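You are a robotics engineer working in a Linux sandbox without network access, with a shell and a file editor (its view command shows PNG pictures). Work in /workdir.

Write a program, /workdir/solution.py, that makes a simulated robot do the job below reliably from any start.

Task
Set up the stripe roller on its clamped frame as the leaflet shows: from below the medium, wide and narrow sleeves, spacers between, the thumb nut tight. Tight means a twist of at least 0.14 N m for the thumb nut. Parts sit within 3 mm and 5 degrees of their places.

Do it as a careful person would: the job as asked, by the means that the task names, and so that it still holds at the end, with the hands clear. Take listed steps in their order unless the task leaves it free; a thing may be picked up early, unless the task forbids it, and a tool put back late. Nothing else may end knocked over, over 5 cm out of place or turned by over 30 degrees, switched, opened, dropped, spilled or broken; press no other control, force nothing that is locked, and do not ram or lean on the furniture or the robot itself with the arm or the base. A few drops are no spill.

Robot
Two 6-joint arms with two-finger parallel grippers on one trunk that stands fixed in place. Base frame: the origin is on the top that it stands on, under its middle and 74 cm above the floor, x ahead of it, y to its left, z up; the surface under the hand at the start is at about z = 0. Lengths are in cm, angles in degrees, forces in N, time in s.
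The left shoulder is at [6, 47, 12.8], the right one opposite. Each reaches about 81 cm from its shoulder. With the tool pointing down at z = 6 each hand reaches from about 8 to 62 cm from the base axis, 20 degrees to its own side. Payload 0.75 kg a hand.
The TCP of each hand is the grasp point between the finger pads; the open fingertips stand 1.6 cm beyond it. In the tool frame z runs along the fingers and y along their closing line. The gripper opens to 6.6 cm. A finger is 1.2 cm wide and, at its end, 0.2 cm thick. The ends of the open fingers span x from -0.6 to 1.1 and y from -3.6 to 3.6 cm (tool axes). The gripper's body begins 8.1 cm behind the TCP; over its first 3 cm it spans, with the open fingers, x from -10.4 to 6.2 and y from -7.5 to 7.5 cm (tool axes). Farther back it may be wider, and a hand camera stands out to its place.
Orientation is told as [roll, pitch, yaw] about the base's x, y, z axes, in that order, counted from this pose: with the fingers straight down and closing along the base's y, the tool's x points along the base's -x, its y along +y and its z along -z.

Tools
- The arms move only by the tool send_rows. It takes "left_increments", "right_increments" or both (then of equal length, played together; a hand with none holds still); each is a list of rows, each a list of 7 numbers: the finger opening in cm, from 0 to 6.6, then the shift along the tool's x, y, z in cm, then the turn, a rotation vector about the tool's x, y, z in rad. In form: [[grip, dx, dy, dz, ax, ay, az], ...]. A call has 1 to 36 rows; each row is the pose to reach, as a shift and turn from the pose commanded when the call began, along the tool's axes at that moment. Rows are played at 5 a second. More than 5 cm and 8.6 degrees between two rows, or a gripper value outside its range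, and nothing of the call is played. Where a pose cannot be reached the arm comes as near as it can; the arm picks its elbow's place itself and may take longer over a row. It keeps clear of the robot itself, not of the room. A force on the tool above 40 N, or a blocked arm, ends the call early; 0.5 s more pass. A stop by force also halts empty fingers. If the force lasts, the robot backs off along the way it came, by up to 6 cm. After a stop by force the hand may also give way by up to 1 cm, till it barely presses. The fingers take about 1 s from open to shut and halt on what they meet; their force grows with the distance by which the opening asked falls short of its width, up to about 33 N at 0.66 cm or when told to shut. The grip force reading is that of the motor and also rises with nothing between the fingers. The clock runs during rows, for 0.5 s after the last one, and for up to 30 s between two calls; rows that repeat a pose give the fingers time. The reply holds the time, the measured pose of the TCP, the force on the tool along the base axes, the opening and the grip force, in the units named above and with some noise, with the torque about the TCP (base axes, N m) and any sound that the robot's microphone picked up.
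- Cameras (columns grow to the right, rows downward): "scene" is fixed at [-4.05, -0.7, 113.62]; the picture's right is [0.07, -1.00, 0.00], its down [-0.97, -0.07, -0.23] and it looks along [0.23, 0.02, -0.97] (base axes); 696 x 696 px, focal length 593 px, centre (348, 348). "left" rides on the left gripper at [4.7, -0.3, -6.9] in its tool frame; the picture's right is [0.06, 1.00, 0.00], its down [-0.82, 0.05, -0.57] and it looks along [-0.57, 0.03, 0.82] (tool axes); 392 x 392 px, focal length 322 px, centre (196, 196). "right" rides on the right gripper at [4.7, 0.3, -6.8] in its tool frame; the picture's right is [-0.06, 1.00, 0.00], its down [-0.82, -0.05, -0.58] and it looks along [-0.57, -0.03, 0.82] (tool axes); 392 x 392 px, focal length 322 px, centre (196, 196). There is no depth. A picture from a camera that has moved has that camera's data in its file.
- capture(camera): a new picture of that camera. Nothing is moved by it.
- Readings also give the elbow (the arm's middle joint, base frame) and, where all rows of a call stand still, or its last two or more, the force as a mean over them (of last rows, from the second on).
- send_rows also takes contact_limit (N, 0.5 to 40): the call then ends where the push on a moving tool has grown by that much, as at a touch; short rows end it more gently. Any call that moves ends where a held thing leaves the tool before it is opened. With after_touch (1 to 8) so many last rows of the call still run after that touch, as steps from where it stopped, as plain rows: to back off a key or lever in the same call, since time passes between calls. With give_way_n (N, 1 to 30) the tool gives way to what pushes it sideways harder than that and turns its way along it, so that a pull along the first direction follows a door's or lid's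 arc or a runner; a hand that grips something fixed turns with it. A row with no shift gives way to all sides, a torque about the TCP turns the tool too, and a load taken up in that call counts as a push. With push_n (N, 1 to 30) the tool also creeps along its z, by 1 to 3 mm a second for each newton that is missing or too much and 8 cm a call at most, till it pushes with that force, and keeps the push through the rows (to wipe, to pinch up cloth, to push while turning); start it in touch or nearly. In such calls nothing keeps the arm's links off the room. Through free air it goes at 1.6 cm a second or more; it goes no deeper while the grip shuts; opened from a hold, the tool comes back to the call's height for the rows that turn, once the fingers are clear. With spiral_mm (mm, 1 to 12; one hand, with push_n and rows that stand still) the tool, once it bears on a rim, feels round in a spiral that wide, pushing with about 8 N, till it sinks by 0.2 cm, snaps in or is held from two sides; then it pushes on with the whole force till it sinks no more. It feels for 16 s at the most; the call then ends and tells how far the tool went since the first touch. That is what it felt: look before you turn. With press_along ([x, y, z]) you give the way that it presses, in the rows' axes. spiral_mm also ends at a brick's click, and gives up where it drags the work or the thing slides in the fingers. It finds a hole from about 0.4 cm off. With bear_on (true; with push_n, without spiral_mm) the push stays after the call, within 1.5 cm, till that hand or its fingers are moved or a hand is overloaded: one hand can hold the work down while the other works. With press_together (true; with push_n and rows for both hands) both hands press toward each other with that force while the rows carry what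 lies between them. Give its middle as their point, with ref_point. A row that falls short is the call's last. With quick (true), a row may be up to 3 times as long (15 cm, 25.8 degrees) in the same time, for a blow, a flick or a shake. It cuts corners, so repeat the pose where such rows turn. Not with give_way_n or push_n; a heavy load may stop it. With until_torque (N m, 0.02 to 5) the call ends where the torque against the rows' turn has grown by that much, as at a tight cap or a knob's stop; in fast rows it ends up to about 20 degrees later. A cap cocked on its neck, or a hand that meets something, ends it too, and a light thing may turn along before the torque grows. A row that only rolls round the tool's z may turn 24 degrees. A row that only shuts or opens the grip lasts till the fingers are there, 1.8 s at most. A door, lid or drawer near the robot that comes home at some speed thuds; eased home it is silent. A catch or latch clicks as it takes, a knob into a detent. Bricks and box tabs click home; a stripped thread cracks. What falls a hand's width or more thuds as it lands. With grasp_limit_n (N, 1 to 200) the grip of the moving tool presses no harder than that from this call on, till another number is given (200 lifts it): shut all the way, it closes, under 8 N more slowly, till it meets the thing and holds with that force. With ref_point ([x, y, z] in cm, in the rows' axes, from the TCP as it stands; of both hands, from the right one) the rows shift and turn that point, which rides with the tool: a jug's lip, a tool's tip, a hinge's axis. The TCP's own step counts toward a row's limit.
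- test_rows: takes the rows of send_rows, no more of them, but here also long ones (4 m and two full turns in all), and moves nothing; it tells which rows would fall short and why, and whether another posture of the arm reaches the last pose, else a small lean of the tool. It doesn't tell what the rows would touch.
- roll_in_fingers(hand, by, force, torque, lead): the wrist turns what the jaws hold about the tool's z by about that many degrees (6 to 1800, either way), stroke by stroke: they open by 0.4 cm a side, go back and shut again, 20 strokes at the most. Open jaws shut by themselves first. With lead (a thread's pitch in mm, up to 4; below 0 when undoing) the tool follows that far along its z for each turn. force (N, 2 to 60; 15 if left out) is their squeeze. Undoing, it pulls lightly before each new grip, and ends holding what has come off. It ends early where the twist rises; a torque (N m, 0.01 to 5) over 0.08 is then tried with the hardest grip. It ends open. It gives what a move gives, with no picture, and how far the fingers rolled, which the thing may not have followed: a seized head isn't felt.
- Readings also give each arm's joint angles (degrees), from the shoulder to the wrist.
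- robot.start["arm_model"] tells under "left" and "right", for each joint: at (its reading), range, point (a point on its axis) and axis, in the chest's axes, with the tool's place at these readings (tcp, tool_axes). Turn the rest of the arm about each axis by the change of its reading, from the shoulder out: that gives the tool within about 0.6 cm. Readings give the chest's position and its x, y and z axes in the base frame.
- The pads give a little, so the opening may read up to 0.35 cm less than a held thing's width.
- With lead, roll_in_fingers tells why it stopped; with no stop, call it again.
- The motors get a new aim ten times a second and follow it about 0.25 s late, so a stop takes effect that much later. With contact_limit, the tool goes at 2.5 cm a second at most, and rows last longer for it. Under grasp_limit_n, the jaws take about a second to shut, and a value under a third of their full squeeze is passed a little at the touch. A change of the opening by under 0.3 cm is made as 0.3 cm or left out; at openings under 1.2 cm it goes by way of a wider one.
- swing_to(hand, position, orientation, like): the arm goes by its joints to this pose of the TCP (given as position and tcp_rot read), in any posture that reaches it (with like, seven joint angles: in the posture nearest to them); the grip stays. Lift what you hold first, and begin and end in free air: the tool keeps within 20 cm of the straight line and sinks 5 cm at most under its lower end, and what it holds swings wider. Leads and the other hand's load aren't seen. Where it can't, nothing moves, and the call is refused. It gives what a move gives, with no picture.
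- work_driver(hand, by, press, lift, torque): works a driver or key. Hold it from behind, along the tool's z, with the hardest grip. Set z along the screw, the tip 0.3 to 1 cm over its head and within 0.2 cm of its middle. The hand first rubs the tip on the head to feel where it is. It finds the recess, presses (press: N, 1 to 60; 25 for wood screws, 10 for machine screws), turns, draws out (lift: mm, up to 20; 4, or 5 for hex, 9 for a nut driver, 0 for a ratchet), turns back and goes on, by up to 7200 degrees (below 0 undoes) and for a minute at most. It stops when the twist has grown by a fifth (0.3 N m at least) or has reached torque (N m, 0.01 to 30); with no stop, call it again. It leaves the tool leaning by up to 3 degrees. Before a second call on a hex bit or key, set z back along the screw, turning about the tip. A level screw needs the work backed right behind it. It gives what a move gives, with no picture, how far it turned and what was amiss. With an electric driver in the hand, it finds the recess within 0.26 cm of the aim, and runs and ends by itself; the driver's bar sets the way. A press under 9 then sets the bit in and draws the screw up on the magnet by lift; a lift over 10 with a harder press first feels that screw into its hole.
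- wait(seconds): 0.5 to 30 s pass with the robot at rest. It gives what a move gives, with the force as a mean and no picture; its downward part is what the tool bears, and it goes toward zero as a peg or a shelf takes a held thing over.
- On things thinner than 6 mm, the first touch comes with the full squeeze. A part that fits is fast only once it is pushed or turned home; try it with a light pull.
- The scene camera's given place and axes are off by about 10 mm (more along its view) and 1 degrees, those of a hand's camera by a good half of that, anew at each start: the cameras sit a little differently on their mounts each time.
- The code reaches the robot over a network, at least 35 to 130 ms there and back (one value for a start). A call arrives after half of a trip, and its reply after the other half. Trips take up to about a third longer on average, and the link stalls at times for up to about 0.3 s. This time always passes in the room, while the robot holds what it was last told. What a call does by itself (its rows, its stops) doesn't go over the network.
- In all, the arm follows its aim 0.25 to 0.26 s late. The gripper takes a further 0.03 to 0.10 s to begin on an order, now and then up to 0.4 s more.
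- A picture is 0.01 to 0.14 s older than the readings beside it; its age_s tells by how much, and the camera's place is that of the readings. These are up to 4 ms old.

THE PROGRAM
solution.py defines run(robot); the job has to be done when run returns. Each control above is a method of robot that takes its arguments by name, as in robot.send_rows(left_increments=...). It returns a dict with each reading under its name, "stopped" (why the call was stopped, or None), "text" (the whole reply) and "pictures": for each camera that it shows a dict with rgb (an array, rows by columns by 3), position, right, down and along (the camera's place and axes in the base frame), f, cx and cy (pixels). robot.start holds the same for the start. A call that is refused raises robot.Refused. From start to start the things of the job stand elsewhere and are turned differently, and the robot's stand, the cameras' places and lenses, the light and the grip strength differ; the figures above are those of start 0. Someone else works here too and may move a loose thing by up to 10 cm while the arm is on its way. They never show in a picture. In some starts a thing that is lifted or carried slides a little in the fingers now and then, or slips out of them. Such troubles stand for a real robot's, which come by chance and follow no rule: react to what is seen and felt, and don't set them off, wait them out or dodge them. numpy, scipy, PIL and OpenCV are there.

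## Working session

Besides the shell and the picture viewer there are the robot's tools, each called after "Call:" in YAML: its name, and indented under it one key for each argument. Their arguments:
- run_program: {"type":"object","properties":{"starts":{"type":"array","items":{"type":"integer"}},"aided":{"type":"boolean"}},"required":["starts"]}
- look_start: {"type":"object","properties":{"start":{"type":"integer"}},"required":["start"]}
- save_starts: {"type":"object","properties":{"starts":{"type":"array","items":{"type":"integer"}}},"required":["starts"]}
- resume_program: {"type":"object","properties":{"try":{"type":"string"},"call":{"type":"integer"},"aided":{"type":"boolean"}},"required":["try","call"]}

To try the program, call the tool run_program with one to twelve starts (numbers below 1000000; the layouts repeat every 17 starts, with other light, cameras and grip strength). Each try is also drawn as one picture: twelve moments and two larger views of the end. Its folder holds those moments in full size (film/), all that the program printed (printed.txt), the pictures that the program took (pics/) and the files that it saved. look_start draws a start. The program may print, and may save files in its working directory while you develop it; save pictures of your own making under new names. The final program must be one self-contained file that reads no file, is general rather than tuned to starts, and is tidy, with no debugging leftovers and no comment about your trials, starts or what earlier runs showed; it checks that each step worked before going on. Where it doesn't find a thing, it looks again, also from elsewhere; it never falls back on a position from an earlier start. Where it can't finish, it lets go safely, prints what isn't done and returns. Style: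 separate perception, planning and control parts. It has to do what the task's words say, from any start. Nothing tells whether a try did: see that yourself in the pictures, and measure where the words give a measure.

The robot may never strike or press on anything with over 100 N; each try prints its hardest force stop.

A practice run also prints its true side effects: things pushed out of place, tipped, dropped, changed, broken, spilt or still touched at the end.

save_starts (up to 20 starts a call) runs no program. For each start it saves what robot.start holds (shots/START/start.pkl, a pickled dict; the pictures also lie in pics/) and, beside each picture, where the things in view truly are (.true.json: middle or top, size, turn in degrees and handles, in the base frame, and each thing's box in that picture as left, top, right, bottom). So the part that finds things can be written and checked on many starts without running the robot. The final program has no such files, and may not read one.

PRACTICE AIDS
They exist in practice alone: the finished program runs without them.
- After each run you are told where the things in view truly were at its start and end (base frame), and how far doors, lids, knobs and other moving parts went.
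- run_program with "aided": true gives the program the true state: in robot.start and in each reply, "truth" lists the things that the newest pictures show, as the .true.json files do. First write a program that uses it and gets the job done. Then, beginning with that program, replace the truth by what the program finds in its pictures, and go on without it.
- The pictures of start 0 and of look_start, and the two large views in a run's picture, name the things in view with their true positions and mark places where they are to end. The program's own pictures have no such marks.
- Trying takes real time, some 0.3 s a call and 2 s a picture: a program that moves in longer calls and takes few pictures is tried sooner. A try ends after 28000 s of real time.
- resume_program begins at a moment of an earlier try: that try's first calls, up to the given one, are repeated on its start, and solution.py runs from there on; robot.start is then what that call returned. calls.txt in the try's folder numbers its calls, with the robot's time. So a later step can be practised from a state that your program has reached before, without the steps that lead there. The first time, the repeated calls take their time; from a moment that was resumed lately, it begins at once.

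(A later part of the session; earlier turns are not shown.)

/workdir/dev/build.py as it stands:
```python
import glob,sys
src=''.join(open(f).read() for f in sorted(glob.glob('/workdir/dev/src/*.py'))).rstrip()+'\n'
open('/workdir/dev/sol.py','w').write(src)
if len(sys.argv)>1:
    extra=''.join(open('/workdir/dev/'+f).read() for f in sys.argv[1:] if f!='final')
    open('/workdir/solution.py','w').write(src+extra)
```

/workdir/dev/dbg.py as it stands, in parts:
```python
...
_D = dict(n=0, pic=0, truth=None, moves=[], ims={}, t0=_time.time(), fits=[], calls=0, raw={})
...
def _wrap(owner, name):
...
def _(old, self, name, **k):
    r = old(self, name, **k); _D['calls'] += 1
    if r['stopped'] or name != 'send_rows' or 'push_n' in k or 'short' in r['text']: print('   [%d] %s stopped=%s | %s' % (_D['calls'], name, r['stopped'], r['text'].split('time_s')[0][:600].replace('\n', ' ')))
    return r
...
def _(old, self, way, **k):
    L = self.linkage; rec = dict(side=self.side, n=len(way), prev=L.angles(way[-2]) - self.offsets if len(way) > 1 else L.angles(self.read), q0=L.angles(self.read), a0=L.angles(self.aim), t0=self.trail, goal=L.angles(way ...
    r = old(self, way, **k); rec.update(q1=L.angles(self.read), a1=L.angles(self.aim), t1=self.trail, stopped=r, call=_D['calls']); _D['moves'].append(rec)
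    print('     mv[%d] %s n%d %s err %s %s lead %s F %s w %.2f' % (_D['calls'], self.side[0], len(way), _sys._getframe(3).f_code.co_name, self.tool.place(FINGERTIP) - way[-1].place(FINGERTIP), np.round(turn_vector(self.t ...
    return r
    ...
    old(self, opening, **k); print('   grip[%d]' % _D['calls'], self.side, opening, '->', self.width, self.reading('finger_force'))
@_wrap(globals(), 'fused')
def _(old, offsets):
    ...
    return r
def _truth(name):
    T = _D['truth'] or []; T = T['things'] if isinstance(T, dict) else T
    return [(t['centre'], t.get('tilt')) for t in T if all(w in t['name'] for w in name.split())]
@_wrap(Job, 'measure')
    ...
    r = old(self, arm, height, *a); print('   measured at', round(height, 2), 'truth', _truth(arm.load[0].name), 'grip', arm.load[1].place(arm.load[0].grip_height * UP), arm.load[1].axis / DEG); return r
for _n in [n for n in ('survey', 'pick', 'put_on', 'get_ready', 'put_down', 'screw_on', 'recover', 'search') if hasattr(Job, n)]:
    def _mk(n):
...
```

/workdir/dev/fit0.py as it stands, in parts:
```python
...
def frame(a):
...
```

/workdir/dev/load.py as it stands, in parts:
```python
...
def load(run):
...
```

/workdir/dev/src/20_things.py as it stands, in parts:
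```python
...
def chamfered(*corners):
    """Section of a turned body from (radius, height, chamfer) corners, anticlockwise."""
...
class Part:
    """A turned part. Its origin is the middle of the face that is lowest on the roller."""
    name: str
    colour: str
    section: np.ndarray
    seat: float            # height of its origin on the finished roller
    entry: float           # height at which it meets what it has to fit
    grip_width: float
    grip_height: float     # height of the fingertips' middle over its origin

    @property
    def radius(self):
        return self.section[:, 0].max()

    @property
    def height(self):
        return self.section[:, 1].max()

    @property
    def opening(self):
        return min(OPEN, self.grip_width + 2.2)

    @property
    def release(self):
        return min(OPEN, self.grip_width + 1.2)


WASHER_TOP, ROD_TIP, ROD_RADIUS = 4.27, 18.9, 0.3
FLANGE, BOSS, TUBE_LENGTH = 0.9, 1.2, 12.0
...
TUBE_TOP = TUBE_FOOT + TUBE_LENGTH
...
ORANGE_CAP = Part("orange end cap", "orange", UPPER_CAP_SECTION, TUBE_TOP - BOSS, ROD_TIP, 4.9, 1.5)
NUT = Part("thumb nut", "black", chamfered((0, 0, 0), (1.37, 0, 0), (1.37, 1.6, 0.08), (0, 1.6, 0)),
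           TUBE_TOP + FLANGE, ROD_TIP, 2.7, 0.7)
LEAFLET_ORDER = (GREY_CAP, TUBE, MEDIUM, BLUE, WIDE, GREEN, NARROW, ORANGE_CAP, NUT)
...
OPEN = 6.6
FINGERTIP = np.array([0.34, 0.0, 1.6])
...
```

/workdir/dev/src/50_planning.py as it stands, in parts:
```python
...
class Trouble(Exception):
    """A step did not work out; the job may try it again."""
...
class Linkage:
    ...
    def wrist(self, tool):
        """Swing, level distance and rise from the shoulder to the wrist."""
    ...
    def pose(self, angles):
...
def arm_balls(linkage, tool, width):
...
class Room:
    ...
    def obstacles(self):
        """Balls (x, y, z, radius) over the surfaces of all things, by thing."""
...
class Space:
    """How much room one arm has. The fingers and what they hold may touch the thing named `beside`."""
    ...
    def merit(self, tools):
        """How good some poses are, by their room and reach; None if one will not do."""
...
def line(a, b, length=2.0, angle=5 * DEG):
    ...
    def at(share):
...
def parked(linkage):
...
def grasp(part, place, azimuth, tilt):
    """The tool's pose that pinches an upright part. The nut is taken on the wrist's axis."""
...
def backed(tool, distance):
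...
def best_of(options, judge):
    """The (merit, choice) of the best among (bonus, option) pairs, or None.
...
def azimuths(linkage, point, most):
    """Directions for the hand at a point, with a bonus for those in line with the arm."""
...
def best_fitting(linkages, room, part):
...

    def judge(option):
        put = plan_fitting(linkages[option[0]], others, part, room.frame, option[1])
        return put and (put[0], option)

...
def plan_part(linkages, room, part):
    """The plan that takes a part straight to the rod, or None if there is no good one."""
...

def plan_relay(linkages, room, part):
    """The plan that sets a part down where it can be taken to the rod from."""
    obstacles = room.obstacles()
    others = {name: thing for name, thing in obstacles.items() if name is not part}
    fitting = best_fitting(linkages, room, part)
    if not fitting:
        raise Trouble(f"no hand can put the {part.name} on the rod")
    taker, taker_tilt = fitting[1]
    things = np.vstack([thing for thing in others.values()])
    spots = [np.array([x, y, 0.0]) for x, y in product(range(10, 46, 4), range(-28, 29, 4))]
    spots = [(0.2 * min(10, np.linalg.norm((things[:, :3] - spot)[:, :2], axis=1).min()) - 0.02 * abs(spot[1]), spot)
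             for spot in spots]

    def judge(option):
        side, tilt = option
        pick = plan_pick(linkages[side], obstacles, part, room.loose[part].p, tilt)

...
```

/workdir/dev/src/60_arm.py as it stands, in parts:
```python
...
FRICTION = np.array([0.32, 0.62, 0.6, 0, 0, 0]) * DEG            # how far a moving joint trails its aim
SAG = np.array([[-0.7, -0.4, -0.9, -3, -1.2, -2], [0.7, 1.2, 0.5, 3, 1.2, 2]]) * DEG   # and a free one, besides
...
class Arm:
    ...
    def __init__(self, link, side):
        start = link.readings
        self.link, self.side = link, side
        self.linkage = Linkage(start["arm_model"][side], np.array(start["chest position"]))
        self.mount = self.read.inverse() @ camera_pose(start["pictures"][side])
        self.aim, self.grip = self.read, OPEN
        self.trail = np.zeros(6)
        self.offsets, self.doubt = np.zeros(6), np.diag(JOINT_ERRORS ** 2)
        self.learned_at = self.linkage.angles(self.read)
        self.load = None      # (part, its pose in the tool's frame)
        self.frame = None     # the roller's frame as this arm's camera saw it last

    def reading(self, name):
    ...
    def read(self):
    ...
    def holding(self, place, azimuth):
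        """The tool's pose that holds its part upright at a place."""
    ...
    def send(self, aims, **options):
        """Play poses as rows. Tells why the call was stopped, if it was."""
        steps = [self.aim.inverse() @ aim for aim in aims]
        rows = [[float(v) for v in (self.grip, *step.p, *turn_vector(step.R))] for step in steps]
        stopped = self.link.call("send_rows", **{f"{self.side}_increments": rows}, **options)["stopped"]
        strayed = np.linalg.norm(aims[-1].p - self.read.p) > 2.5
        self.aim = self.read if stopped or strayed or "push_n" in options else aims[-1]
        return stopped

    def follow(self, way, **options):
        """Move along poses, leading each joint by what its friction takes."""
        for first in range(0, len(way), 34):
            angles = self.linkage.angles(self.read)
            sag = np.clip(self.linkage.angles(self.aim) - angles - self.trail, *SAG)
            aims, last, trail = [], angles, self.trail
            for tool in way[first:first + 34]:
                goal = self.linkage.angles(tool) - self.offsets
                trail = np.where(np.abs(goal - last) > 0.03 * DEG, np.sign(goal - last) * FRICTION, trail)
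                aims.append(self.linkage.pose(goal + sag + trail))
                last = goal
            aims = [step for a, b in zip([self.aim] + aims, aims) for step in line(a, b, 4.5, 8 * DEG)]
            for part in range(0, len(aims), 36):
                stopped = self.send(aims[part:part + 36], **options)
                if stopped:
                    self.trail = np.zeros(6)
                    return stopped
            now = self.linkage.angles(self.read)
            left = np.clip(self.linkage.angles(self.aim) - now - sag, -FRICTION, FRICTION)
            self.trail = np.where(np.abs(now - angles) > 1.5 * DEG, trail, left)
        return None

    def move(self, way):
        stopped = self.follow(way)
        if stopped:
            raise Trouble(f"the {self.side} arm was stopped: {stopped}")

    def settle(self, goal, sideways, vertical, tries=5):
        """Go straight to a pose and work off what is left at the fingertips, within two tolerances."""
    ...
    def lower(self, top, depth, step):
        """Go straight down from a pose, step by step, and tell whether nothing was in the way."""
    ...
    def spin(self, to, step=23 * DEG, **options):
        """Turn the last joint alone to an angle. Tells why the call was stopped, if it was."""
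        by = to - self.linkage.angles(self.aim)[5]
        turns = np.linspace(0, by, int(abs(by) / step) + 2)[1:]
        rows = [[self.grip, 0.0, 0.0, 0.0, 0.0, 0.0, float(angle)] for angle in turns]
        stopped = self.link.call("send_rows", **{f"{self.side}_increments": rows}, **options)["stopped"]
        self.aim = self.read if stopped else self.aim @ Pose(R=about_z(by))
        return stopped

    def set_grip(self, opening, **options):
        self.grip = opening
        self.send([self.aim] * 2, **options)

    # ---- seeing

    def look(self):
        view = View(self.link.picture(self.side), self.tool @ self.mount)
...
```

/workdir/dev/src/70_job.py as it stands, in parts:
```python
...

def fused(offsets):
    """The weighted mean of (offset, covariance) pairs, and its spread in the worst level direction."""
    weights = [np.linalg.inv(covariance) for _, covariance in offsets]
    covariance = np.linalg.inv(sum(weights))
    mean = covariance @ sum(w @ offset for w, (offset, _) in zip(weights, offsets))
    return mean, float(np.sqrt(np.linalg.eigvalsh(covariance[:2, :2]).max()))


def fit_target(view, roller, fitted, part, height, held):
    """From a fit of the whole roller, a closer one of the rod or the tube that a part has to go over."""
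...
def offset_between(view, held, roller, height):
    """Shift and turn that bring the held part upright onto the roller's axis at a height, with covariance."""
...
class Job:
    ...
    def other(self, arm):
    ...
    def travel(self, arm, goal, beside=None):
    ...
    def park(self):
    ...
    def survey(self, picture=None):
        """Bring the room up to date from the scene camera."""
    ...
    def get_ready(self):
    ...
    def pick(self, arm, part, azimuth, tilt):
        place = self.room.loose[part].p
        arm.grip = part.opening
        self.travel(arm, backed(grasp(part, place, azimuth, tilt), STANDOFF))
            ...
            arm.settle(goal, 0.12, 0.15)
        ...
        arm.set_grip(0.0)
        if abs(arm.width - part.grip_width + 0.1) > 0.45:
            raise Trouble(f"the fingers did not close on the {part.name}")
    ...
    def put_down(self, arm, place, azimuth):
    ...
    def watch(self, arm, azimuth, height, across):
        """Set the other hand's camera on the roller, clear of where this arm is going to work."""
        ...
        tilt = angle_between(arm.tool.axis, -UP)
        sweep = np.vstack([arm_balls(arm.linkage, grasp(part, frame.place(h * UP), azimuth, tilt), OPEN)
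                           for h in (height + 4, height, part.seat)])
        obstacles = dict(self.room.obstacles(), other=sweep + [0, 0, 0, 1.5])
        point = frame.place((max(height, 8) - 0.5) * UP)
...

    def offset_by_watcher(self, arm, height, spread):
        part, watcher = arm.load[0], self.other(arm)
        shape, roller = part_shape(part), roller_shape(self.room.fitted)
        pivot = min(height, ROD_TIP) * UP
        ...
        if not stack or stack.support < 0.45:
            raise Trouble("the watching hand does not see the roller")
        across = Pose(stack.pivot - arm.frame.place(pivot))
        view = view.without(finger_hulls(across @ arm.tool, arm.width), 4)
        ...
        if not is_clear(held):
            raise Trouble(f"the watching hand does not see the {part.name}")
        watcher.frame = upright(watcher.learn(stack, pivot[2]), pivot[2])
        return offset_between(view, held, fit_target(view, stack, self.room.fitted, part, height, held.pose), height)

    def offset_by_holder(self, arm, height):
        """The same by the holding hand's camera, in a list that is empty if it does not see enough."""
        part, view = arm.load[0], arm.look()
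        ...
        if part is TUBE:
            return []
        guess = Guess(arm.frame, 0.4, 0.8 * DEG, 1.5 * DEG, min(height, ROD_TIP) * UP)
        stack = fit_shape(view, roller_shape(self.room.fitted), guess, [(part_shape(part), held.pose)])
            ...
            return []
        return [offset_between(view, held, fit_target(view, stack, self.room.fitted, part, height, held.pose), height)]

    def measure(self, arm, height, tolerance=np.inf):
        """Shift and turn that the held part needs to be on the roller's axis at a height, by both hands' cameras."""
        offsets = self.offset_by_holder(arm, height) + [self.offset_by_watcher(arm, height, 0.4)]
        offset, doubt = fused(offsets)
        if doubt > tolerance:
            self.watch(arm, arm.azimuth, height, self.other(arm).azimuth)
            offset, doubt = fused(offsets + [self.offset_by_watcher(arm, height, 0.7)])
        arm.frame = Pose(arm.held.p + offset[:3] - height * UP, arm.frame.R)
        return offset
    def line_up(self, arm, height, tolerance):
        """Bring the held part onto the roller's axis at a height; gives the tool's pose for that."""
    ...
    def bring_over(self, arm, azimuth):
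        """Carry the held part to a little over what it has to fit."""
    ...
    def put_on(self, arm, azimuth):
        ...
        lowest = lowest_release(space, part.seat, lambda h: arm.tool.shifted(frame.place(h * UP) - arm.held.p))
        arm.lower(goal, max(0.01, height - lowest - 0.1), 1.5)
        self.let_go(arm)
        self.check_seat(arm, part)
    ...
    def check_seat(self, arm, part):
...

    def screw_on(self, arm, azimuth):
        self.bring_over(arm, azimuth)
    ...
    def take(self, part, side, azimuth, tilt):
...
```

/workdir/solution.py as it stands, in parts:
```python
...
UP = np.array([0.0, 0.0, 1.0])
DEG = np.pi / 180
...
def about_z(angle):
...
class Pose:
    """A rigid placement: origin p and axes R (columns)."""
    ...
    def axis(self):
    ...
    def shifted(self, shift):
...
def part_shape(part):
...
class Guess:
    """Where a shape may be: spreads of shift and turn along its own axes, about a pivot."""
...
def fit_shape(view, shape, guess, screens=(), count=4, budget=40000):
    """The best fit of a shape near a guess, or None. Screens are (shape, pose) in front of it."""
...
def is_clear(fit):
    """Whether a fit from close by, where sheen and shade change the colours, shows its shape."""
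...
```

```bash
cd /workdir/dev; python3 - <<'E'
import re
def sub(f,a,b,n=1):
    s=open('src/'+f).read(); assert s.count(a)>=1,(f,a); open('src/'+f,'w').write(s.replace(a,b) if n==0 else s.replace(a,b,n))
sub('20_things.py','''chamfered((0, 0, 0), (1.37, 0, 0), (1.37, 1.6, 0.08), (0, 1.6, 0)),
           TUBE_TOP + FLANGE, ROD_TIP, 2.7, 0.7)''','''chamfered((0, 0, 0), (1.365, 0, 0), (1.325, 1.3, 0), (0, 1.3, 0)),
           TUBE_TOP + FLANGE, ROD_TIP, 2.7, 0.5)''')
s=open('src/60_arm.py').read()
a=s.index('    def follow('); b=s.index('    def move(')
s=s[:a]+'''    def follow(self, way, **options):
        """Move along poses, leading each joint by what its friction and its load take."""
        for first in range(0, len(way), 34):
            angles = self.linkage.angles(self.read)
            trail = self.update_sag()
            aims, last = [], angles
            for tool in way[first:first + 34]:
                goal = self.linkage.angles(tool) - self.offsets
                trail = np.where(np.abs(goal - last) > 0.03 * DEG, np.sign(goal - last) * FRICTION, trail)
                aims.append(self.linkage.pose(goal + self.sag + trail))
                last = goal
            aims = [step for a, b in zip([self.aim] + aims, aims) for step in line(a, b, 4.5, 8 * DEG)]
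            for part in range(0, len(aims), 36):
                stopped = self.send(aims[part:part + 36], **options)
                if stopped:
                    return stopped
            now = self.linkage.angles(self.read)
            self.sag = np.where(np.abs(now - angles) > 1.5 * DEG, self.linkage.angles(self.aim) - now - trail, self.sag)
        return None

    def update_sag(self):
        """Split how far each joint is behind its aim into friction's share, which is returned, and the rest."""
        behind = self.linkage.angles(self.aim) - self.linkage.angles(self.read)
        trail = np.clip(behind - self.sag, -FRICTION, FRICTION)
        self.sag = np.clip(behind - trail, *SAG)
        return trail

'''+s[b:]
s=s.replace("self.trail = np.zeros(6)\n        self.offsets","self.sag = np.zeros(6)\n        self.offsets")
s=s.replace('''    @property
    def held(self):''','''    @property
    def twist(self):
        """The torque, in N m, against a clockwise turn of the wrist."""
        return float(-self.reading("ft_torque") @ self.read.axis)

    @property
    def spin_angle(self):
        return self.linkage.angles(self.aim)[5]

    @property
    def held(self):''')
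s=s.replace('by = to - self.linkage.angles(self.aim)[5]','by = to - self.spin_angle')
s=s.replace('''        self.aim = self.read if stopped or strayed or "push_n" in options else aims[-1]''','''        self.aim = self.read if stopped or strayed else aims[-1]''')
s=s.replace('''    def set_grip(self, opening, **options):
        self.grip = opening
        self.send([self.aim] * 2, **options)
''','''    def set_grip(self, opening, **options):
        self.grip = opening
        self.send([self.aim] * 2, **options)

    def grips(self, part):
        return self.grip == 0 and abs(self.width - part.grip_width + 0.1) < 0.45
''')
open('src/60_arm.py','w').write(s)

s=open('src/70_job.py').read()
s=s.replace('''        if abs(arm.width - part.grip_width + 0.1) > 0.45:''','''        if not arm.grips(part):''')
s=s.replace('''        sweep = np.vstack([arm_balls(arm.linkage, grasp(part, frame.place(h * UP), azimuth, tilt), OPEN)
                           for h in (height + 4, height, part.seat)])
''','''        tools = [grasp(part, frame.place(h * UP), azimuth, tilt) for h in (height + 4, height, part.seat)]
        if part is NUT:
            tools += [tools[1] @ Pose(R=about_z(angle)) for angle in np.arange(1, 8) * 45 * DEG]
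        sweep = np.vstack([arm_balls(arm.linkage, tool, OPEN) for tool in tools])
''')
s=s.replace('''    def offset_by_watcher(self, arm, height, spread):
''','''    def offset_by_watcher(self, arm, height, spread):
        """The held part's offset by the other hand's camera, in a list that is empty if it does not see enough."""
''')
s=s.replace('''            raise Trouble("the watching hand does not see the roller")
''','''            return []
''')
s=s.replace('''            raise Trouble(f"the watching hand does not see the {part.name}")
''','''            return []
''')
s=s.replace('''        return offset_between(view, held, fit_target(view, stack, self.room.fitted, part, height, held.pose), height)

    def offset_by_holder(self, arm, height):
        """The same by the holding hand's camera, in a list that is empty if it does not see enough."""''','''        return [offset_between(view, held, fit_target(view, stack, self.room.fitted, part, height, held.pose), height)]

    def offset_by_holder(self, arm, height):
        """The same by the holding hand's camera."""''')
s=s.replace('''        offsets = self.offset_by_holder(arm, height) + [self.offset_by_watcher(arm, height, 0.4)]
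        offset, doubt = fused(offsets)
        if doubt > tolerance:
            self.watch(arm, arm.azimuth, height, self.other(arm).azimuth)
            offset, doubt = fused(offsets + [self.offset_by_watcher(arm, height, 0.7)])
''','''        offsets = self.offset_by_holder(arm, height) + self.offset_by_watcher(arm, height, 0.4)
        if not offsets or fused(offsets)[1] > tolerance:
            self.watch(arm, arm.azimuth, height, self.other(arm).azimuth)
            offsets += self.offset_by_watcher(arm, height, 0.7)
        if not offsets:
            raise Trouble(f"neither hand sees the {arm.load[0].name} at the roller")
        offset = fused(offsets)[0]
''')
s=s.replace('''        arm.lower(goal, max(0.01, height - lowest - 0.1), 1.5)
''','''        arm.lower(goal, max(0.01, height - lowest - 0.1), 0.5 if part is ORANGE_CAP else 1.5)
''')
a=s.index('    def screw_on(')
s=s[:a]+'''    # ---- screwing the nut down

    def start_thread(self, arm):
        """Set the nut on the rod's tip and turn it, till it holds against a pull."""
        start = arm.spin_angle
        for _ in range(4):
            goal = self.line_up(arm, ROD_TIP + 0.35, 0.08)
            arm.lower(goal, 0.9, 0.3)
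            stopped = arm.spin(STROKE, 12 * DEG, until_torque=0.15)
            low = arm.tool
            arm.move(line(low, low.shifted(0.9 * UP), 0.3))
            rise = arm.tool.p[2] - low.p[2]
            if rise < 0.3 and not stopped:
                arm.send([arm.read.shifted(0.2 * UP)])
                return
            arm.settle(low.shifted(1.2 * UP), 0.3, 0.3)
            arm.spin(start)
        raise Trouble("the thumb nut does not take the thread")

    def regrip_nut(self, arm, spin, force):
        """Let go of the nut, turn the wrist back and take the nut anew, on the wrist's axis."""
        arm.set_grip(NUT_CLEAR)
        arm.load = None
        arm.spin(spin)
        wanted = (FINGERTIP[2] + NUT.grip_height - 0.05) * UP
        for _ in range(4):
            fit = fit_shape(arm.look(), part_shape(NUT), Guess(Pose(arm.tool.place(wanted)), 0.4, 2 * DEG))
            if not is_clear(fit):
                raise Trouble("the thumb nut is not to be seen on the rod")
            miss = fit.pose.p - arm.tool.place(wanted)
            if np.hypot(*miss[:2]) < 0.2 and abs(miss[2]) < 0.22:
                break
            arm.settle(arm.tool.shifted(miss), 0.12, 0.15, tries=3)
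        arm.set_grip(0.0, grasp_limit_n=force)
        if not arm.grips(NUT):
            raise Trouble("the fingers did not close on the thumb nut")

    def tighten(self, arm, free_twist):
        """Turn the nut on in small steps with the hardest grip, and tell whether it came tight."""
        self.regrip_nut(arm, -STROKE / 2, HARDEST)
        width = arm.width
        for _ in range(14):
            stopped = arm.spin(arm.spin_angle + 3 * DEG)
            if arm.twist > free_twist + TIGHT:
                return True
            if stopped or arm.width < width - 0.1:
                break
        return False

    def screw_down(self, arm):
        """Run the nut down stroke by stroke, and tighten it."""
        free_twists = [0.06]
        for _ in range(14):
            self.regrip_nut(arm, -STROKE, 15)
            if not arm.spin(STROKE, 14 * DEG, until_torque=0.08):
                free_twists.append(arm.twist)
            elif self.tighten(arm, np.median(free_twists)):
                arm.set_grip(NUT_CLEAR)
                arm.spin(0.0)
                arm.move(line(arm.tool, backed(arm.tool, 3.5), 1.2))
                return
        raise Trouble("the thumb nut does not come tight")

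    def screw_on(self, arm, azimuth):
        self.bring_over(arm, azimuth)
        self.start_thread(arm)
        self.screw_down(arm)
        self.check_seat(self.other(arm), NUT)
        self.room.fitted.append(NUT)

    # ---- the whole job

    def withdraw(self, arm):
        """Open the fingers and back them off from whatever they are at."""
        arm.set_grip(min(OPEN, arm.width + 1.5), grasp_limit_n=HARDEST)
        arm.load = None
        if arm.tool.p[2] < ROD_TIP + 5:
            arm.follow(line(arm.tool, backed(arm.tool, 5), 1.2))

    def set_aside(self, arm):
        """Lift the held part clear and stand it on the table."""
        part = arm.load[0]
        off_rod = np.hypot(*(arm.held.p - arm.frame.p)[:2]) > 3
        arm.follow(line(arm.tool, arm.tool.shifted((2 if off_rod else max(0.5, ROD_TIP + 1.5 - arm.held.p[2])) * UP), 1))
        self.travel(self.other(arm), parked(self.other(arm).linkage))
        place, azimuth = plan_setting_down(arm.linkage, self.obstacles(arm), part, arm.holding)
        self.put_down(arm, place, azimuth)

    def clear_hands(self):
        for arm in self.arms.values():
            if arm.load and arm.grips(arm.load[0]):
                self.set_aside(arm)
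            elif arm.load or arm.busy:
                self.withdraw(arm)

    def fit(self, part):
        linkages = {side: arm.linkage for side, arm in self.arms.items()}
        for _ in range(3):
            self.park()
            self.survey()
            if part not in self.room.loose:
                raise Trouble(f"the {part.name} is not to be seen")
            plan = plan_part(linkages, self.room, part) or plan_relay(linkages, self.room, part)
            arm = self.arms[plan.side]
            self.pick(arm, part, plan.pick_azimuth, plan.tilt)
            if plan.place is None:
                return (self.screw_on if part is NUT else self.put_on)(arm, plan.put_azimuth)
            self.put_down(arm, plan.place, plan.put_azimuth)
        raise Trouble(f"the {part.name} cannot be brought to the rod")

    def run(self):
        self.get_ready()
        self.go_on()

    def go_on(self):
        for part in LEAFLET_ORDER[len(self.room.fitted):]:
            for tries_left in range(3, -1, -1):
                try:
                    self.fit(part)
                    break
                except Trouble as trouble:
                    print("Trying again:" if tries_left else "Giving up:", trouble)
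                    self.clear_hands()
            else:
                raise Trouble(f"the {part.name} and what follows it")
        self.park()


def run(robot):
    try:
        Job(robot).run()
        print("Done.")
    except Trouble as trouble:
        print("Not done:", trouble)
'''
s=s.replace("            elif arm.load or arm.busy:\n","            else:\n")
s=s.replace('''def fused(offsets):''','''STROKE = 165 * DEG      # the wrist turns the nut from this far one way to as far the other way
NUT_CLEAR = 4.6         # the opening at which the fingers pass round the nut
HARDEST = 200           # the grasp limit that is none
TIGHT = 0.22            # N m over the free running twist; 0.14 are asked for


def fused(offsets):''')
open('src/70_job.py','w').write(s)

s=open('src/50_planning.py').read()
s=s.replace('''def plan_relay(''','''def free_spots(obstacles):
    """Places on the table, with a bonus for the roomy ones."""
    things = np.vstack(list(obstacles.values()))
    spots = [np.array([x, y, 0.0]) for x, y in product(range(10, 46, 4), range(-28, 29, 4))]
    return [(0.2 * min(10, np.linalg.norm((things[:, :3] - spot)[:, :2], axis=1).min()) - 0.02 * abs(spot[1]), spot)
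            for spot in spots]


def plan_setting_down(linkage, obstacles, part, holding):
    """Place and azimuth at which a hand can stand its part on the table; `holding` gives its pose for them."""
    space = Space(linkage, obstacles, part.opening)

    def judge(option):
        tool = holding(*option)
        return space.merit([tool, tool.shifted(5 * UP), backed(tool, 7)]), option

    best = best_of([(roomy + bonus, (spot, azimuth)) for roomy, spot in free_spots(obstacles)
                    for bonus, azimuth in azimuths(linkage, spot, 30)[::3]], judge)
    if not best:
        raise Trouble(f"there is no place to set the {part.name} down")
    return best[1]


def plan_relay(''')
a=s.index("    things = np.vstack([thing for thing in others.values()])"); b=s.index("    def judge(option):",a)
s=s[:a]+"    spots = free_spots(others)\n\n"+s[b:]
open('src/50_planning.py','w').write(s)

s=open('dbg.py').read()
s=s.replace("t0=self.trail","t0=self.sag").replace("t1=self.trail","t1=self.sag")
s=s.replace("@_wrap(globals(), 'fused')",'''@_wrap(Arm, 'spin')
def _(old, self, to, *a, **k):
    r = old(self, to, *a, **k); print('   spin[%d] %.0f twist %.2f w %.2f' % (_D['calls'], self.spin_angle / DEG, self.twist, self.width), self.reading('force'), _truth('nut', 'yaw')); return r
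for _n in ('plan_part', 'plan_relay'):
    @_wrap(globals(), _n)
    def _(old, *a, **k):
        r = old(*a, **k); print('PLAN', a[2].name, r); return r
@_wrap(globals(), 'fused')''')
s=s.replace("def _truth(name):","def _truth(name, what='tilt'):").replace("t.get('tilt'))","t.get(what))")
s=s.replace("r = old(self, name, **k); _D['calls'] += 1\n","r = old(self, name, **k); _D['calls'] += 1; _D['truth'] = r.get('truth')\n    if r.get('sound') or 'sound' in r['text'] or 'heard' in r['text']: print('   SOUND[%d]' % _D['calls'], [l for l in r['text'].split('\\n') if 'sound' in l or 'heard' in l])\n")
s=s.replace("'recover', 'search')","'clear_hands', 'search')")
open('dbg.py','w').write(s)
E
python3 build.py dbg.py; python3 -c "import sol"; grep -n "trail" /workdir/solution.py | head -20
```

```text
1221:FRICTION = np.array([0.32, 0.62, 0.6, 0, 0, 0]) * DEG            # how far a moving joint trails its aim
1315:            trail = self.update_sag()
1319:                trail = np.where(np.abs(goal - last) > 0.03 * DEG, np.sign(goal - last) * FRICTION, trail)
1320:                aims.append(self.linkage.pose(goal + self.sag + trail))
1328:            self.sag = np.where(np.abs(now - angles) > 1.5 * DEG, self.linkage.angles(self.aim) - now - trail, self.sag)
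1334:        trail = np.clip(behind - self.sag, -FRICTION, FRICTION)
1335:        self.sag = np.clip(behind - trail, *SAG)
1336:        return trail
```

Call:
run_program:
  starts: [1,2,3,4]
  aided: true

```text
start 1: the program ran to its end; ended at 468 s after 346 calls; force stops 0; side effects: none; picture: runs/018_start1/film.png
truly, at the start (base frame, cm): grey end cap middle [12.7, 7.0, 1.1], turned 139.0 degrees; orange end cap middle [19.2, -8.8, 1.1], turned -143.0 degrees; core tube middle [41.4, -28.4, 6.0], turned -50.0 degrees; medium roller sleeve middle [15.3, 21.2, 1.3], turned -85.0 degrees; blue spacer middle [19.9, -21.7, 1.2], turned -16.0 degrees; wide roller sleeve middle [31.9, 22.2, 2.1], turned 97.0 degrees; green spacer middle [21.4, -37.8, 0.7], turned -17.0 degrees; narrow roller sleeve middle [30.7, 38.2, 0.7], turned -64.0 degrees; thumb nut middle [32.5, 10.8, 0.8], turned -135.0 degrees; red tester pot middle [22.5, 70.0, 1.5], turned -85.0 degrees; leaflet middle [51.8, 19.6, 13.3], turned -82.0 degrees; blue tester pot middle [12.5, 71.0, 1.5], turned -110.0 degrees
truly, at the end (base frame, cm): grey end cap middle [30.5, -2.0, 5.3], turned -173.0 degrees; orange end cap middle [19.2, -8.8, 1.1], turned -143.0 degrees; core tube middle [30.5, -2.0, 11.1], turned -16.0 degrees; medium roller sleeve middle [30.4, -2.0, 6.4], turned -108.0 degrees; blue spacer middle [30.4, -2.0, 8.8], turned 36.0 degrees; wide roller sleeve middle [30.5, -2.1, 12.1], turned 50.0 degrees; green spacer middle [21.4, -37.8, 0.7], turned -17.0 degrees; narrow roller sleeve middle [30.7, 38.2, 0.7], turned -64.0 degrees; thumb nut middle [32.5, 10.8, 0.8], turned -135.0 degrees; leaflet middle [51.8, 19.6, 13.3], turned -82.0 degrees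; red tester pot middle [22.5, 70.0, 1.5], turned -85.0 degrees; blue tester pot middle [12.5, 71.0, 1.5], turned -110.0 degrees
 0.18] tilt [ 0.1  -0.53] 0.1s
     learn right [-0.13  0.5   0.68  3.55  1.24 -0.66] left tilt [ 0.09 -0.43] pos [ 20.63 -37.43   0.15]
   [330] send_rows stopped=None | 
     mv[330] r n7 settle err [-0.1  -0.12  0.17] [-0.2  0.7  0.2] lead [-0.16  0.17 -0.46] F [ 0.8 -0.3  1.5] w 6.26
     fit 331_right sight_part s0.89 c0.99 v1.00 d [-0.11 -0.02 -0.07] tilt [-0.06  0.36] 0.1s
     learn right [-0.13  0.5   0.71  3.63  1.25 -0.71] left tilt [-0.04  0.29] pos [ 20.5  -37.43   0.08]
   [332] send_rows stopped=None | 
     mv[332] r n4 settle err [ 0.31 -1.26  3.44] [-0.1  0.8  0.2] lead [0. 0. 0.] F [ 1.2 -1.   1. ] w 6.26
   [333] send_rows stopped=None | 
     mv[333] r n4 settle err [ 0.3  -1.26  3.43] [-0.1  0.8  0.2] lead [0. 0. 0.] F [ 0.  -0.8  0.7] w 6.26
   [334] send_rows stopped=None | 
     mv[334] r n4 settle err [ 0.28 -1.25  3.42] [-0.1  0.8  0.2] lead [0. 0. 0.] F [ 1.1 -0.8  1.2] w 6.26
   [335] send_rows stopped=None | 
     mv[335] r n4 settle err [ 0.27 -1.25  3.41] [-0.1  0.9  0.3] lead [0. 0. 0.] F [0.1 0.4 0.8] w 6.26
   [336] send_rows stopped=None | 
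     mv[336] r n4 settle err [ 0.26 -1.25  3.41] [-0.1  0.9  0.3] lead [0. 0. 0.] F [ 0.8 -0.7  1.5] w 6.26
     fit 337_right sight_part s0.89 c0.98 v1.00 d [ 0.03  0.   -0.03] tilt [0.01 0.24] 0.1s
     learn right [-0.13  0.5   0.73  3.67  1.24 -0.75] left tilt [0.01 0.2 ] pos [ 20.53 -37.41   0.05]
   [338] send_rows stopped=None | 
     mv[338] r n4 settle err [ 0.23 -1.26  3.43] [-0.1  0.9  0.3] lead [0. 0. 0.] F [-0.4  0.3  0.7] w 6.26
   [339] send_rows stopped=None | 
     mv[339] r n4 settle err [ 0.22 -1.26  3.42] [-0.1  0.9  0.3] lead [0. 0. 0.] F [-1.2 -0.9  1. ] w 6.26
   [340] send_rows stopped=None | 
     mv[340] r n4 settle err [ 0.21 -1.26  3.41] [-0.1  0.9  0.3] lead [0. 0. 0.] F [-0.1  0.8  0.4] w 6.26
   [341] send_rows stopped=None | 
     mv[341] r n4 settle err [ 0.2  -1.26  3.41] [-0.1  0.9  0.4] lead [0. 0. 0.] F [0.  0.1 0.7] w 6.26
   [342] send_rows stopped=None | 
     mv[342] r n4 settle err [ 0.18 -1.26  3.4 ] [-0.1  0.9  0.4] lead [0. 0. 0.] F [-0.7  0.1  0.8] w 6.26
   grip[343] right 0.0 -> 0.0 23.4
Giving up: the fingers did not close on the green spacer
== clear_hands call 343 sim 464 real 340
   grip[344] left 6.6 -> 6.61 0.1
   grip[345] right 1.5 -> 1.49 0.1
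     mv[346] r n5 clear_hands err [-0.12  0.17  0.01] [0.3 0.1 0.2] lead [ 0.52 -0.23  0.44] F [ 0.1  1.1 -1. ] w 1.49
Not done: the green spacer and what follows it
END calls 346 real 341

start 2: the program ran to its end; ended at 748 s after 626 calls; force stops 0; side effects: none; picture: runs/018_start2/film.png
truly, at the start (base frame, cm): grey end cap middle [31.6, 30.6, 1.1], turned 178.0 degrees; orange end cap middle [47.3, -13.5, 1.1], turned 17.0 degrees; core tube middle [27.0, -32.1, 6.0], turned -84.0 degrees; medium roller sleeve middle [25.2, 20.9, 1.3], turned 91.0 degrees; blue spacer middle [18.1, -12.6, 1.2], turned 151.0 degrees; wide roller sleeve middle [28.5, 11.2, 2.1], turned 171.0 degrees; green spacer middle [39.3, -41.4, 0.7], turned 25.0 degrees; narrow roller sleeve middle [36.3, 42.2, 0.7], turned 55.0 degrees; thumb nut middle [27.5, 1.8, 0.8], turned -63.0 degrees; leaflet middle [52.8, 23.6, 13.3], turned -91.0 degrees
truly, at the end (base frame, cm): orange end cap middle [47.3, -13.5, 1.1], turned 17.0 degrees; core tube middle [35.6, -2.0, 11.1], turned -101.0 degrees; medium roller sleeve middle [35.6, -2.0, 6.4], turned 55.0 degrees; blue spacer middle [19.2, -9.0, 1.2], turned 168.0 degrees; wide roller sleeve middle [28.5, 11.2, 2.1], turned 171.0 degrees; green spacer middle [39.3, -41.4, 0.7], turned 25.0 degrees; narrow roller sleeve middle [36.3, 42.2, 0.7], turned 55.0 degrees; leaflet middle [52.8, 23.6, 13.3], turned -91.0 degrees
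.51 -0.12 -1.36] F [-2.1  3.3 -0.7] w 4.03
     mv[606] l n2 settle err [0.13 0.08 0.66] [-0.9 -0.5  0.4] lead [-0.14 -0.25 -1.51] F [ 0.3 -1.2  0.8] w 4.03
     mv[607] l n1 settle err [-0.03  0.09  0.89] [-0.6 -0.4  0.2] lead [-0.02 -0.5  -1.01] F [-1.6  2.1 -1.4] w 4.03
     mv[608] l n2 lower err [-0.12  0.07  0.57] [-0.7 -0.2  0.2] lead [ 0.4   0.05 -1.47] F [ 0.5 -1.1  1. ] w 4.03
     mv[609] l n1 settle err [-0.04  0.1   0.8 ] [-0.6 -0.4  0.1] lead [ 0.55 -0.21 -0.9 ] F [-1.8  3.2 -1.7] w 4.03
     mv[610] l n1 settle err [-0.21  0.11  0.44] [-0.5 -0.1 -0.5] lead [ 0.53  0.06 -1.36] F [ 0.7 -2.7  0.8] w 4.03
     mv[611] l n1 settle err [-0.04  0.19  0.62] [-0.4 -0.5 -0.2] lead [ 0.62 -0.21 -0.73] F [-2.   1.9 -1.7] w 4.03
     mv[612] l n1 settle err [-0.02  0.19  0.65] [-0.4 -0.5 -0.1] lead [ 0.56 -0.24 -0.76] F [-1.6  1.6 -0.6] w 4.03
     mv[613] l n1 settle err [0.   0.11 0.81] [-0.6 -0.4  0.1] lead [ 0.49 -0.23 -0.91] F [-1.6  1.9 -1.1] w 4.03
Giving up: the blue spacer does not go on
== clear_hands call 613 sim 725 real 528
     mv[614] l n2 clear_hands err [-0.08  0.06  0.13] [-0.2  0.2  0.2] lead [ 0.52 -0.2  -0.21] F [-0.3  0.7 -1.6] w 4.03
     mv[615] r n20 travel err [ 0.09 -0.16 -0.3 ] [ 1.1  0.1 -0.6] lead [ 0.34 -0.2   0.52] F [-1.7 -0.3 -1.2] w 6.59
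== put_down call 615 sim 730 real 532
     mv[616] l n26 travel err [-0.41 -0.26  1.25] [-0.7 -0.9 -0.7] lead [ 0.05  0.35 -2.21] F [-1.   0.5 -0.1] w 4.03
     fit 617_left sight_load s0.94 c0.95 v0.81 d [ 0.   -0.01 -0.01] tilt [-0.97  0.71] 0.2s
     mv[618] l n6 settle err [ 0.17 -0.13  0.92] [-1.1 -0.7 -0.1] lead [ 0.49  0.61 -2.13] F [-0.6 -0.7  0.4] w 4.03
     mv[619] l n1 settle err [ 0.16 -0.32  1.06] [-1.2  0.   0.2] lead [ 0.51  0.08 -1.38] F [-0.6  0.5  0.7] w 4.03
     mv[620] l n2 settle err [ 0.16 -0.24  0.89] [-1.  -0.2  0.1] lead [-0.15  0.52 -1.96] F [ 0.  -1.3  0. ] w 4.03
     mv[621] l n1 settle err [ 0.06 -0.09  0.8 ] [-0.7  0.1 -0. ] lead [-0.19  0.48 -1.99] F [ 0.3  0.3 -0.2] w 4.03
     mv[622] l n1 settle err [ 0.05 -0.07  0.78] [-0.5 -0.1 -0.3] lead [-0.22  0.42 -1.97] F [ 0.4 -0.1  0.6] w 4.03
     mv[623] l n7 put_down err [ 0.04 -0.26  0.95] [-1.2 -0.6 -0. ] lead [-0.23  0.56 -2.14] F [0.1 0.  0.4] w 4.03
   grip[624] left 5.3 -> 5.33 0.1
     mv[625] l n6 let_go err [-0.03 -0.15  0.74] [-1.1 -0.1  0.1] lead [-0.09  0.28 -0.75] F [ 0.2 -2.4 -0.2] w 5.33
   grip[626] right 6.6 -> 6.59 0.1
Not done: the blue spacer and what follows it
END calls 626 real 544

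start 3: the program ran to its end; ended at 849 s after 625 calls; force stops 0; side effects: none; picture: runs/018_start3/film.png
truly, at the start (base frame, cm): grey end cap middle [27.5, 7.0, 1.1], turned 141.0 degrees; orange end cap middle [13.1, 2.0, 1.1], turned 167.0 degrees; core tube middle [16.2, -16.5, 6.0], turned 148.0 degrees; medium roller sleeve middle [15.3, 10.2, 1.3], turned -88.0 degrees; blue spacer middle [23.4, -9.6, 1.2], turned -27.0 degrees; wide roller sleeve middle [35.7, 20.6, 2.1], turned -179.0 degrees; green spacer middle [31.6, -30.8, 0.7], turned -45.0 degrees; narrow roller sleeve middle [17.5, 23.3, 0.7], turned -136.0 degrees; thumb nut middle [28.1, 13.9, 0.8], turned 44.0 degrees; leaflet middle [53.2, 12.7, 13.3], turned -97.0 degrees; right window middle [76.2, 55.3, 53.7], turned to 0.0 degrees (shut 0.0, open 40.0)
truly, at the end (base frame, cm): orange end cap middle [30.5, -2.0, 17.0], turned 128.0 degrees; medium roller sleeve middle [30.5, -2.0, 6.3], turned -35.0 degrees; blue spacer middle [30.6, -2.0, 8.8], turned 31.0 degrees; wide roller sleeve middle [30.6, -2.0, 12.1], turned -171.0 degrees; green spacer middle [30.6, -2.0, 14.9], turned -48.0 degrees; narrow roller sleeve middle [30.5, -2.0, 16.3], turned -107.0 degrees; thumb nut middle [30.5, -2.0, 18.9], turned 11.0 degrees; leaflet middle [53.2, 12.7, 13.3], turned -97.0 degrees
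truly, parts that move: right window turns from 0 (shut) to 40 (open) degrees: 0 at the start, 0 to 0 on the way, 0 at the end
602] r n1 settle err [ 0.02 -0.02  0.22] [ 0.1 -0.1 -0.1] lead [-0.06 -0.35  0.83] F [2.  2.9 0.5] w 4.59
     mv[603] r n1 settle err [0.03 0.1  0.27] [ 0.5 -0.2 -0. ] lead [-0.04 -0.36  0.77] F [1.5 1.  0.3] w 4.59
     fit 604_right regrip_nut s0.88 c0.93 v1.00 d [-0.   -0.06 -0.29] tilt [0.61 0.7 ] 0.1s
     mv[605] r n1 settle err [0.24 0.09 0.27] [ 0.7 -0.2 -0.2] lead [ 0.23 -0.67  0.77] F [3.1 3.8 1.1] w 4.59
     mv[606] r n1 settle err [0.17 0.1  0.2 ] [ 0.3 -0.6 -0. ] lead [-0.06 -0.37 -0.25] F [ 1.1 -0.3  0.9] w 4.59
     mv[607] r n1 settle err [0.05 0.03 0.18] [ 0.3 -0.  -0.2] lead [ 0.37 -0.59 -0.32] F [0.6 0.6 1.1] w 4.59
     fit 608_right regrip_nut s0.87 c0.93 v1.00 d [ 0.03 -0.06 -0.18] tilt [0.59 0.64] 0.1s
   grip[609] right 0.0 -> 2.7 13.6
   [610] send_rows stopped=stopped in row 24 (right hand): the torque grew by the amount asked; the commanded pose is now the measured one | 
   spin[610] 165 twist -0.02 w 2.70 [-0.8 -0.3 -1.6] [([30.5, -2.0, 18.9], 21.0)]
   grip[611] right 4.6 -> 4.61 0.1
   spin[612] -83 twist -0.07 w 4.61 [0.1 0.9 0.4] [([30.5, -2.0, 18.9], 21.0)]
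     fit 613_right regrip_nut s0.85 c0.80 v1.00 d [-0.01  0.04  0.15] tilt [-0.1  -0.05] 0.1s
   grip[614] right 0.0 -> 2.67 21.0
   spin[615] -80 twist 0.19 w 2.67 [0.8 2.8 0.3] [([30.5, -2.0, 18.9], 19.0)]
   spin[616] -76 twist 0.19 w 2.67 [0.8 0.7 1. ] [([30.5, -2.0, 18.9], 16.0)]
   spin[617] -74 twist 0.22 w 2.67 [2.7 3.5 1. ] [([30.5, -2.0, 18.9], 13.0)]
   spin[618] -70 twist 0.29 w 2.67 [1.6 2.9 1.4] [([30.5, -2.0, 18.9], 11.0)]
   grip[619] right 4.6 -> 4.57 0.1
   spin[620] -0 twist 0.06 w 4.57 [-1.3 -2.5 -1.3] [([30.5, -2.0, 18.9], 11.0)]
     mv[621] r n3 screw_down err [-0.06 -0.06  0.39] [ 0.4 -0.2 -0.3] lead [ 0.15  0.14 -0.24] F [-3.2 -3.5 -2.1] w 4.57
     mv[622] l n3 check_seat err [0.1  0.06 0.15] [-0.2 -0.1  0.4] lead [0.14 0.23 0.1 ] F [ 0.3 -2.7  0.4] w 3.89
     fit 623_left height_on_roller s0.70 c0.80 v0.68 d [ 0.07 -0.03 -0.08] tilt [ 0.41 -0.11] 0.4s
     fit 623_left height_on_roller s0.77 c0.99 v1.00 d [ 0.08 -0.1  -0.41] tilt [ 0.56 -0.03] 0.0s
     learn left [ 0.05 -0.53 -0.15  1.66 -1.81  3.42] left tilt [ 0.3  -0.12] pos [31.41 -1.8  -0.01]
SEAT thumb nut 0.08693192227383761
     mv[624] l n24 travel err [ 0.21 -0.05 -1.26] [-2.1  0.7 -1.4] lead [ 0.26 -0.08  1.43] F [-1.8  0.  -1.7] w 3.89
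     mv[625] r n23 travel err [ 0.09 -0.45 -0.48] [ 1.4  0.6 -0.7] lead [0.24 0.06 0.46] F [-1.3  0.1 -0.8] w 4.57
Done.
END calls 625 real 638

start 4: the program ran to its end; ended at 22 s after 10 calls; force stops 0; side effects: none; picture: runs/018_start4/film.png
truly, at the start (base frame, cm): grey end cap middle [36.5, -15.6, 1.1], turned -7.0 degrees; orange end cap middle [5.9, -10.9, 1.1], turned 98.0 degrees; core tube middle [19.0, -35.8, 6.0], turned -124.0 degrees; medium roller sleeve middle [10.2, 14.1, 1.3], turned -116.0 degrees; blue spacer middle [15.8, -5.8, 1.2], turned -78.0 degrees; wide roller sleeve middle [21.4, 12.1, 2.1], turned -111.0 degrees; green spacer middle [18.6, -16.6, 0.7], turned 127.0 degrees; narrow roller sleeve middle [21.7, 32.4, 0.7], turned 13.0 degrees; thumb nut middle [33.1, 0.5, 0.8], turned -67.0 degrees; leaflet middle [46.9, 21.1, 13.3], turned -90.0 degrees; right window middle [71.2, 55.3, 53.7], turned to 0.0 degrees (shut 0.0, open 40.0)
truly, at the end (base frame, cm): grey end cap middle [36.5, -15.6, 1.1], turned -7.0 degrees; orange end cap middle [5.9, -10.9, 1.1], turned 98.0 degrees; core tube middle [19.0, -35.8, 6.0], turned -124.0 degrees; medium roller sleeve middle [10.2, 14.1, 1.3], turned -116.0 degrees; blue spacer middle [15.8, -5.8, 1.2], turned -78.0 degrees; wide roller sleeve middle [21.4, 12.1, 2.1], turned -111.0 degrees; green spacer middle [18.6, -16.6, 0.7], turned 127.0 degrees; thumb nut middle [33.1, 0.5, 0.8], turned -67.0 degrees; leaflet middle [46.9, 21.1, 13.3], turned -90.0 degrees
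truly, parts that move: right window turns from 0 (shut) to 40 (open) degrees: 0 at the start, 0 to 0 on the way, 0 at the end
== get_ready call 0 sim 0 real 0
== survey call 0 sim 0 real 0
   room [26.61 -3.4   0.47] {'medium': [11.3, 12.7], 'wide': [22.5, 10.8], 'narrow': [22.8, 31.1], 'orange': [7.0, -12.7], 'blue': [17.0, -7.3], 'green': [19.8, -18.3], 'core': [20.3, -37.7], 'thumb': [34.6, -1.1], 'grey': [37.9, -17.3]}
     mv[1] l n5 travel err [-0.25 -0.02 -0.05] [-0.   0.7  0.1] lead [-0.09  0.02  0.04] F [ 1.4 -0.4  1.2] w 6.59
     mv[2] r n9 travel err [-0.21  0.06 -0.43] [ 0.4  1.1 -0.3] lead [ 0.13 -0.24 -0.33] F [0.4 0.  1.2] w 6.59
== survey call 2 sim 8 real 12
   room [26.61 -3.4   0.48] {'medium': [11.3, 12.7], 'wide': [22.5, 10.8], 'narrow': [22.8, 31.1], 'orange': [7.0, -12.7], 'blue': [17.0, -7.3], 'green': [19.8, -18.3], 'core': [20.3, -37.8], 'thumb': [34.6, -1.1], 'grey': [37.9, -17.3]}
   grip[4] left 6.6 -> 6.59 0.0
     fit 005_left find_mount s0.92 c0.50 v0.92 d [0.23 0.22 0.41] tilt [19.85 -0.1 ] 0.2s
   mount left True [ 0.36 -0.22  0.3 ] [-0.14  0.67 -0.23]
     mv[6] l n20 travel err [-0.04  0.07 -0.53] [ 1.1 -0.8 -0.1] lead [ 0.01 -0.51  0.58] F [ 0.1  1.8 -0.8] w 6.59
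     fit 007_left sight_frame s0.83 c0.93 v1.00 d [-0.75  1.14 -0.33] tilt [0.17 1.32] 0.2s
     learn left [-0.02  0.04 -0.06 -0.13  0.82  1.92] left tilt [-0.16  0.36] pos [25.31 -2.17 -0.15]
   grip[8] right 6.6 -> 6.59 0.1
     fit 009_right find_mount s0.91 c0.50 v0.96 d [ 0.07 -0.23  0.  ] tilt [18.63  0.79] 0.1s
   mount right True [ 0.07  0.23 -0.02] [ 0.42  0.27 -0.26]
   [10] send_rows stopped=stopped in row 15 (right hand): the arm was blocked (upper arm on something outside); the commanded pose is now the measured one | 
     mv[10] r n18 travel err [ 7.58 -8.02  1.07] [ -0.8   0.7 -20.2] lead [0. 0. 0.] F [0. 0. 0.] w 6.59
Not done: the right arm was stopped: stopped in row 15 (right hand): the arm was blocked (upper arm on something outside); the commanded pose is now the measured one
END calls 10 real 26
```

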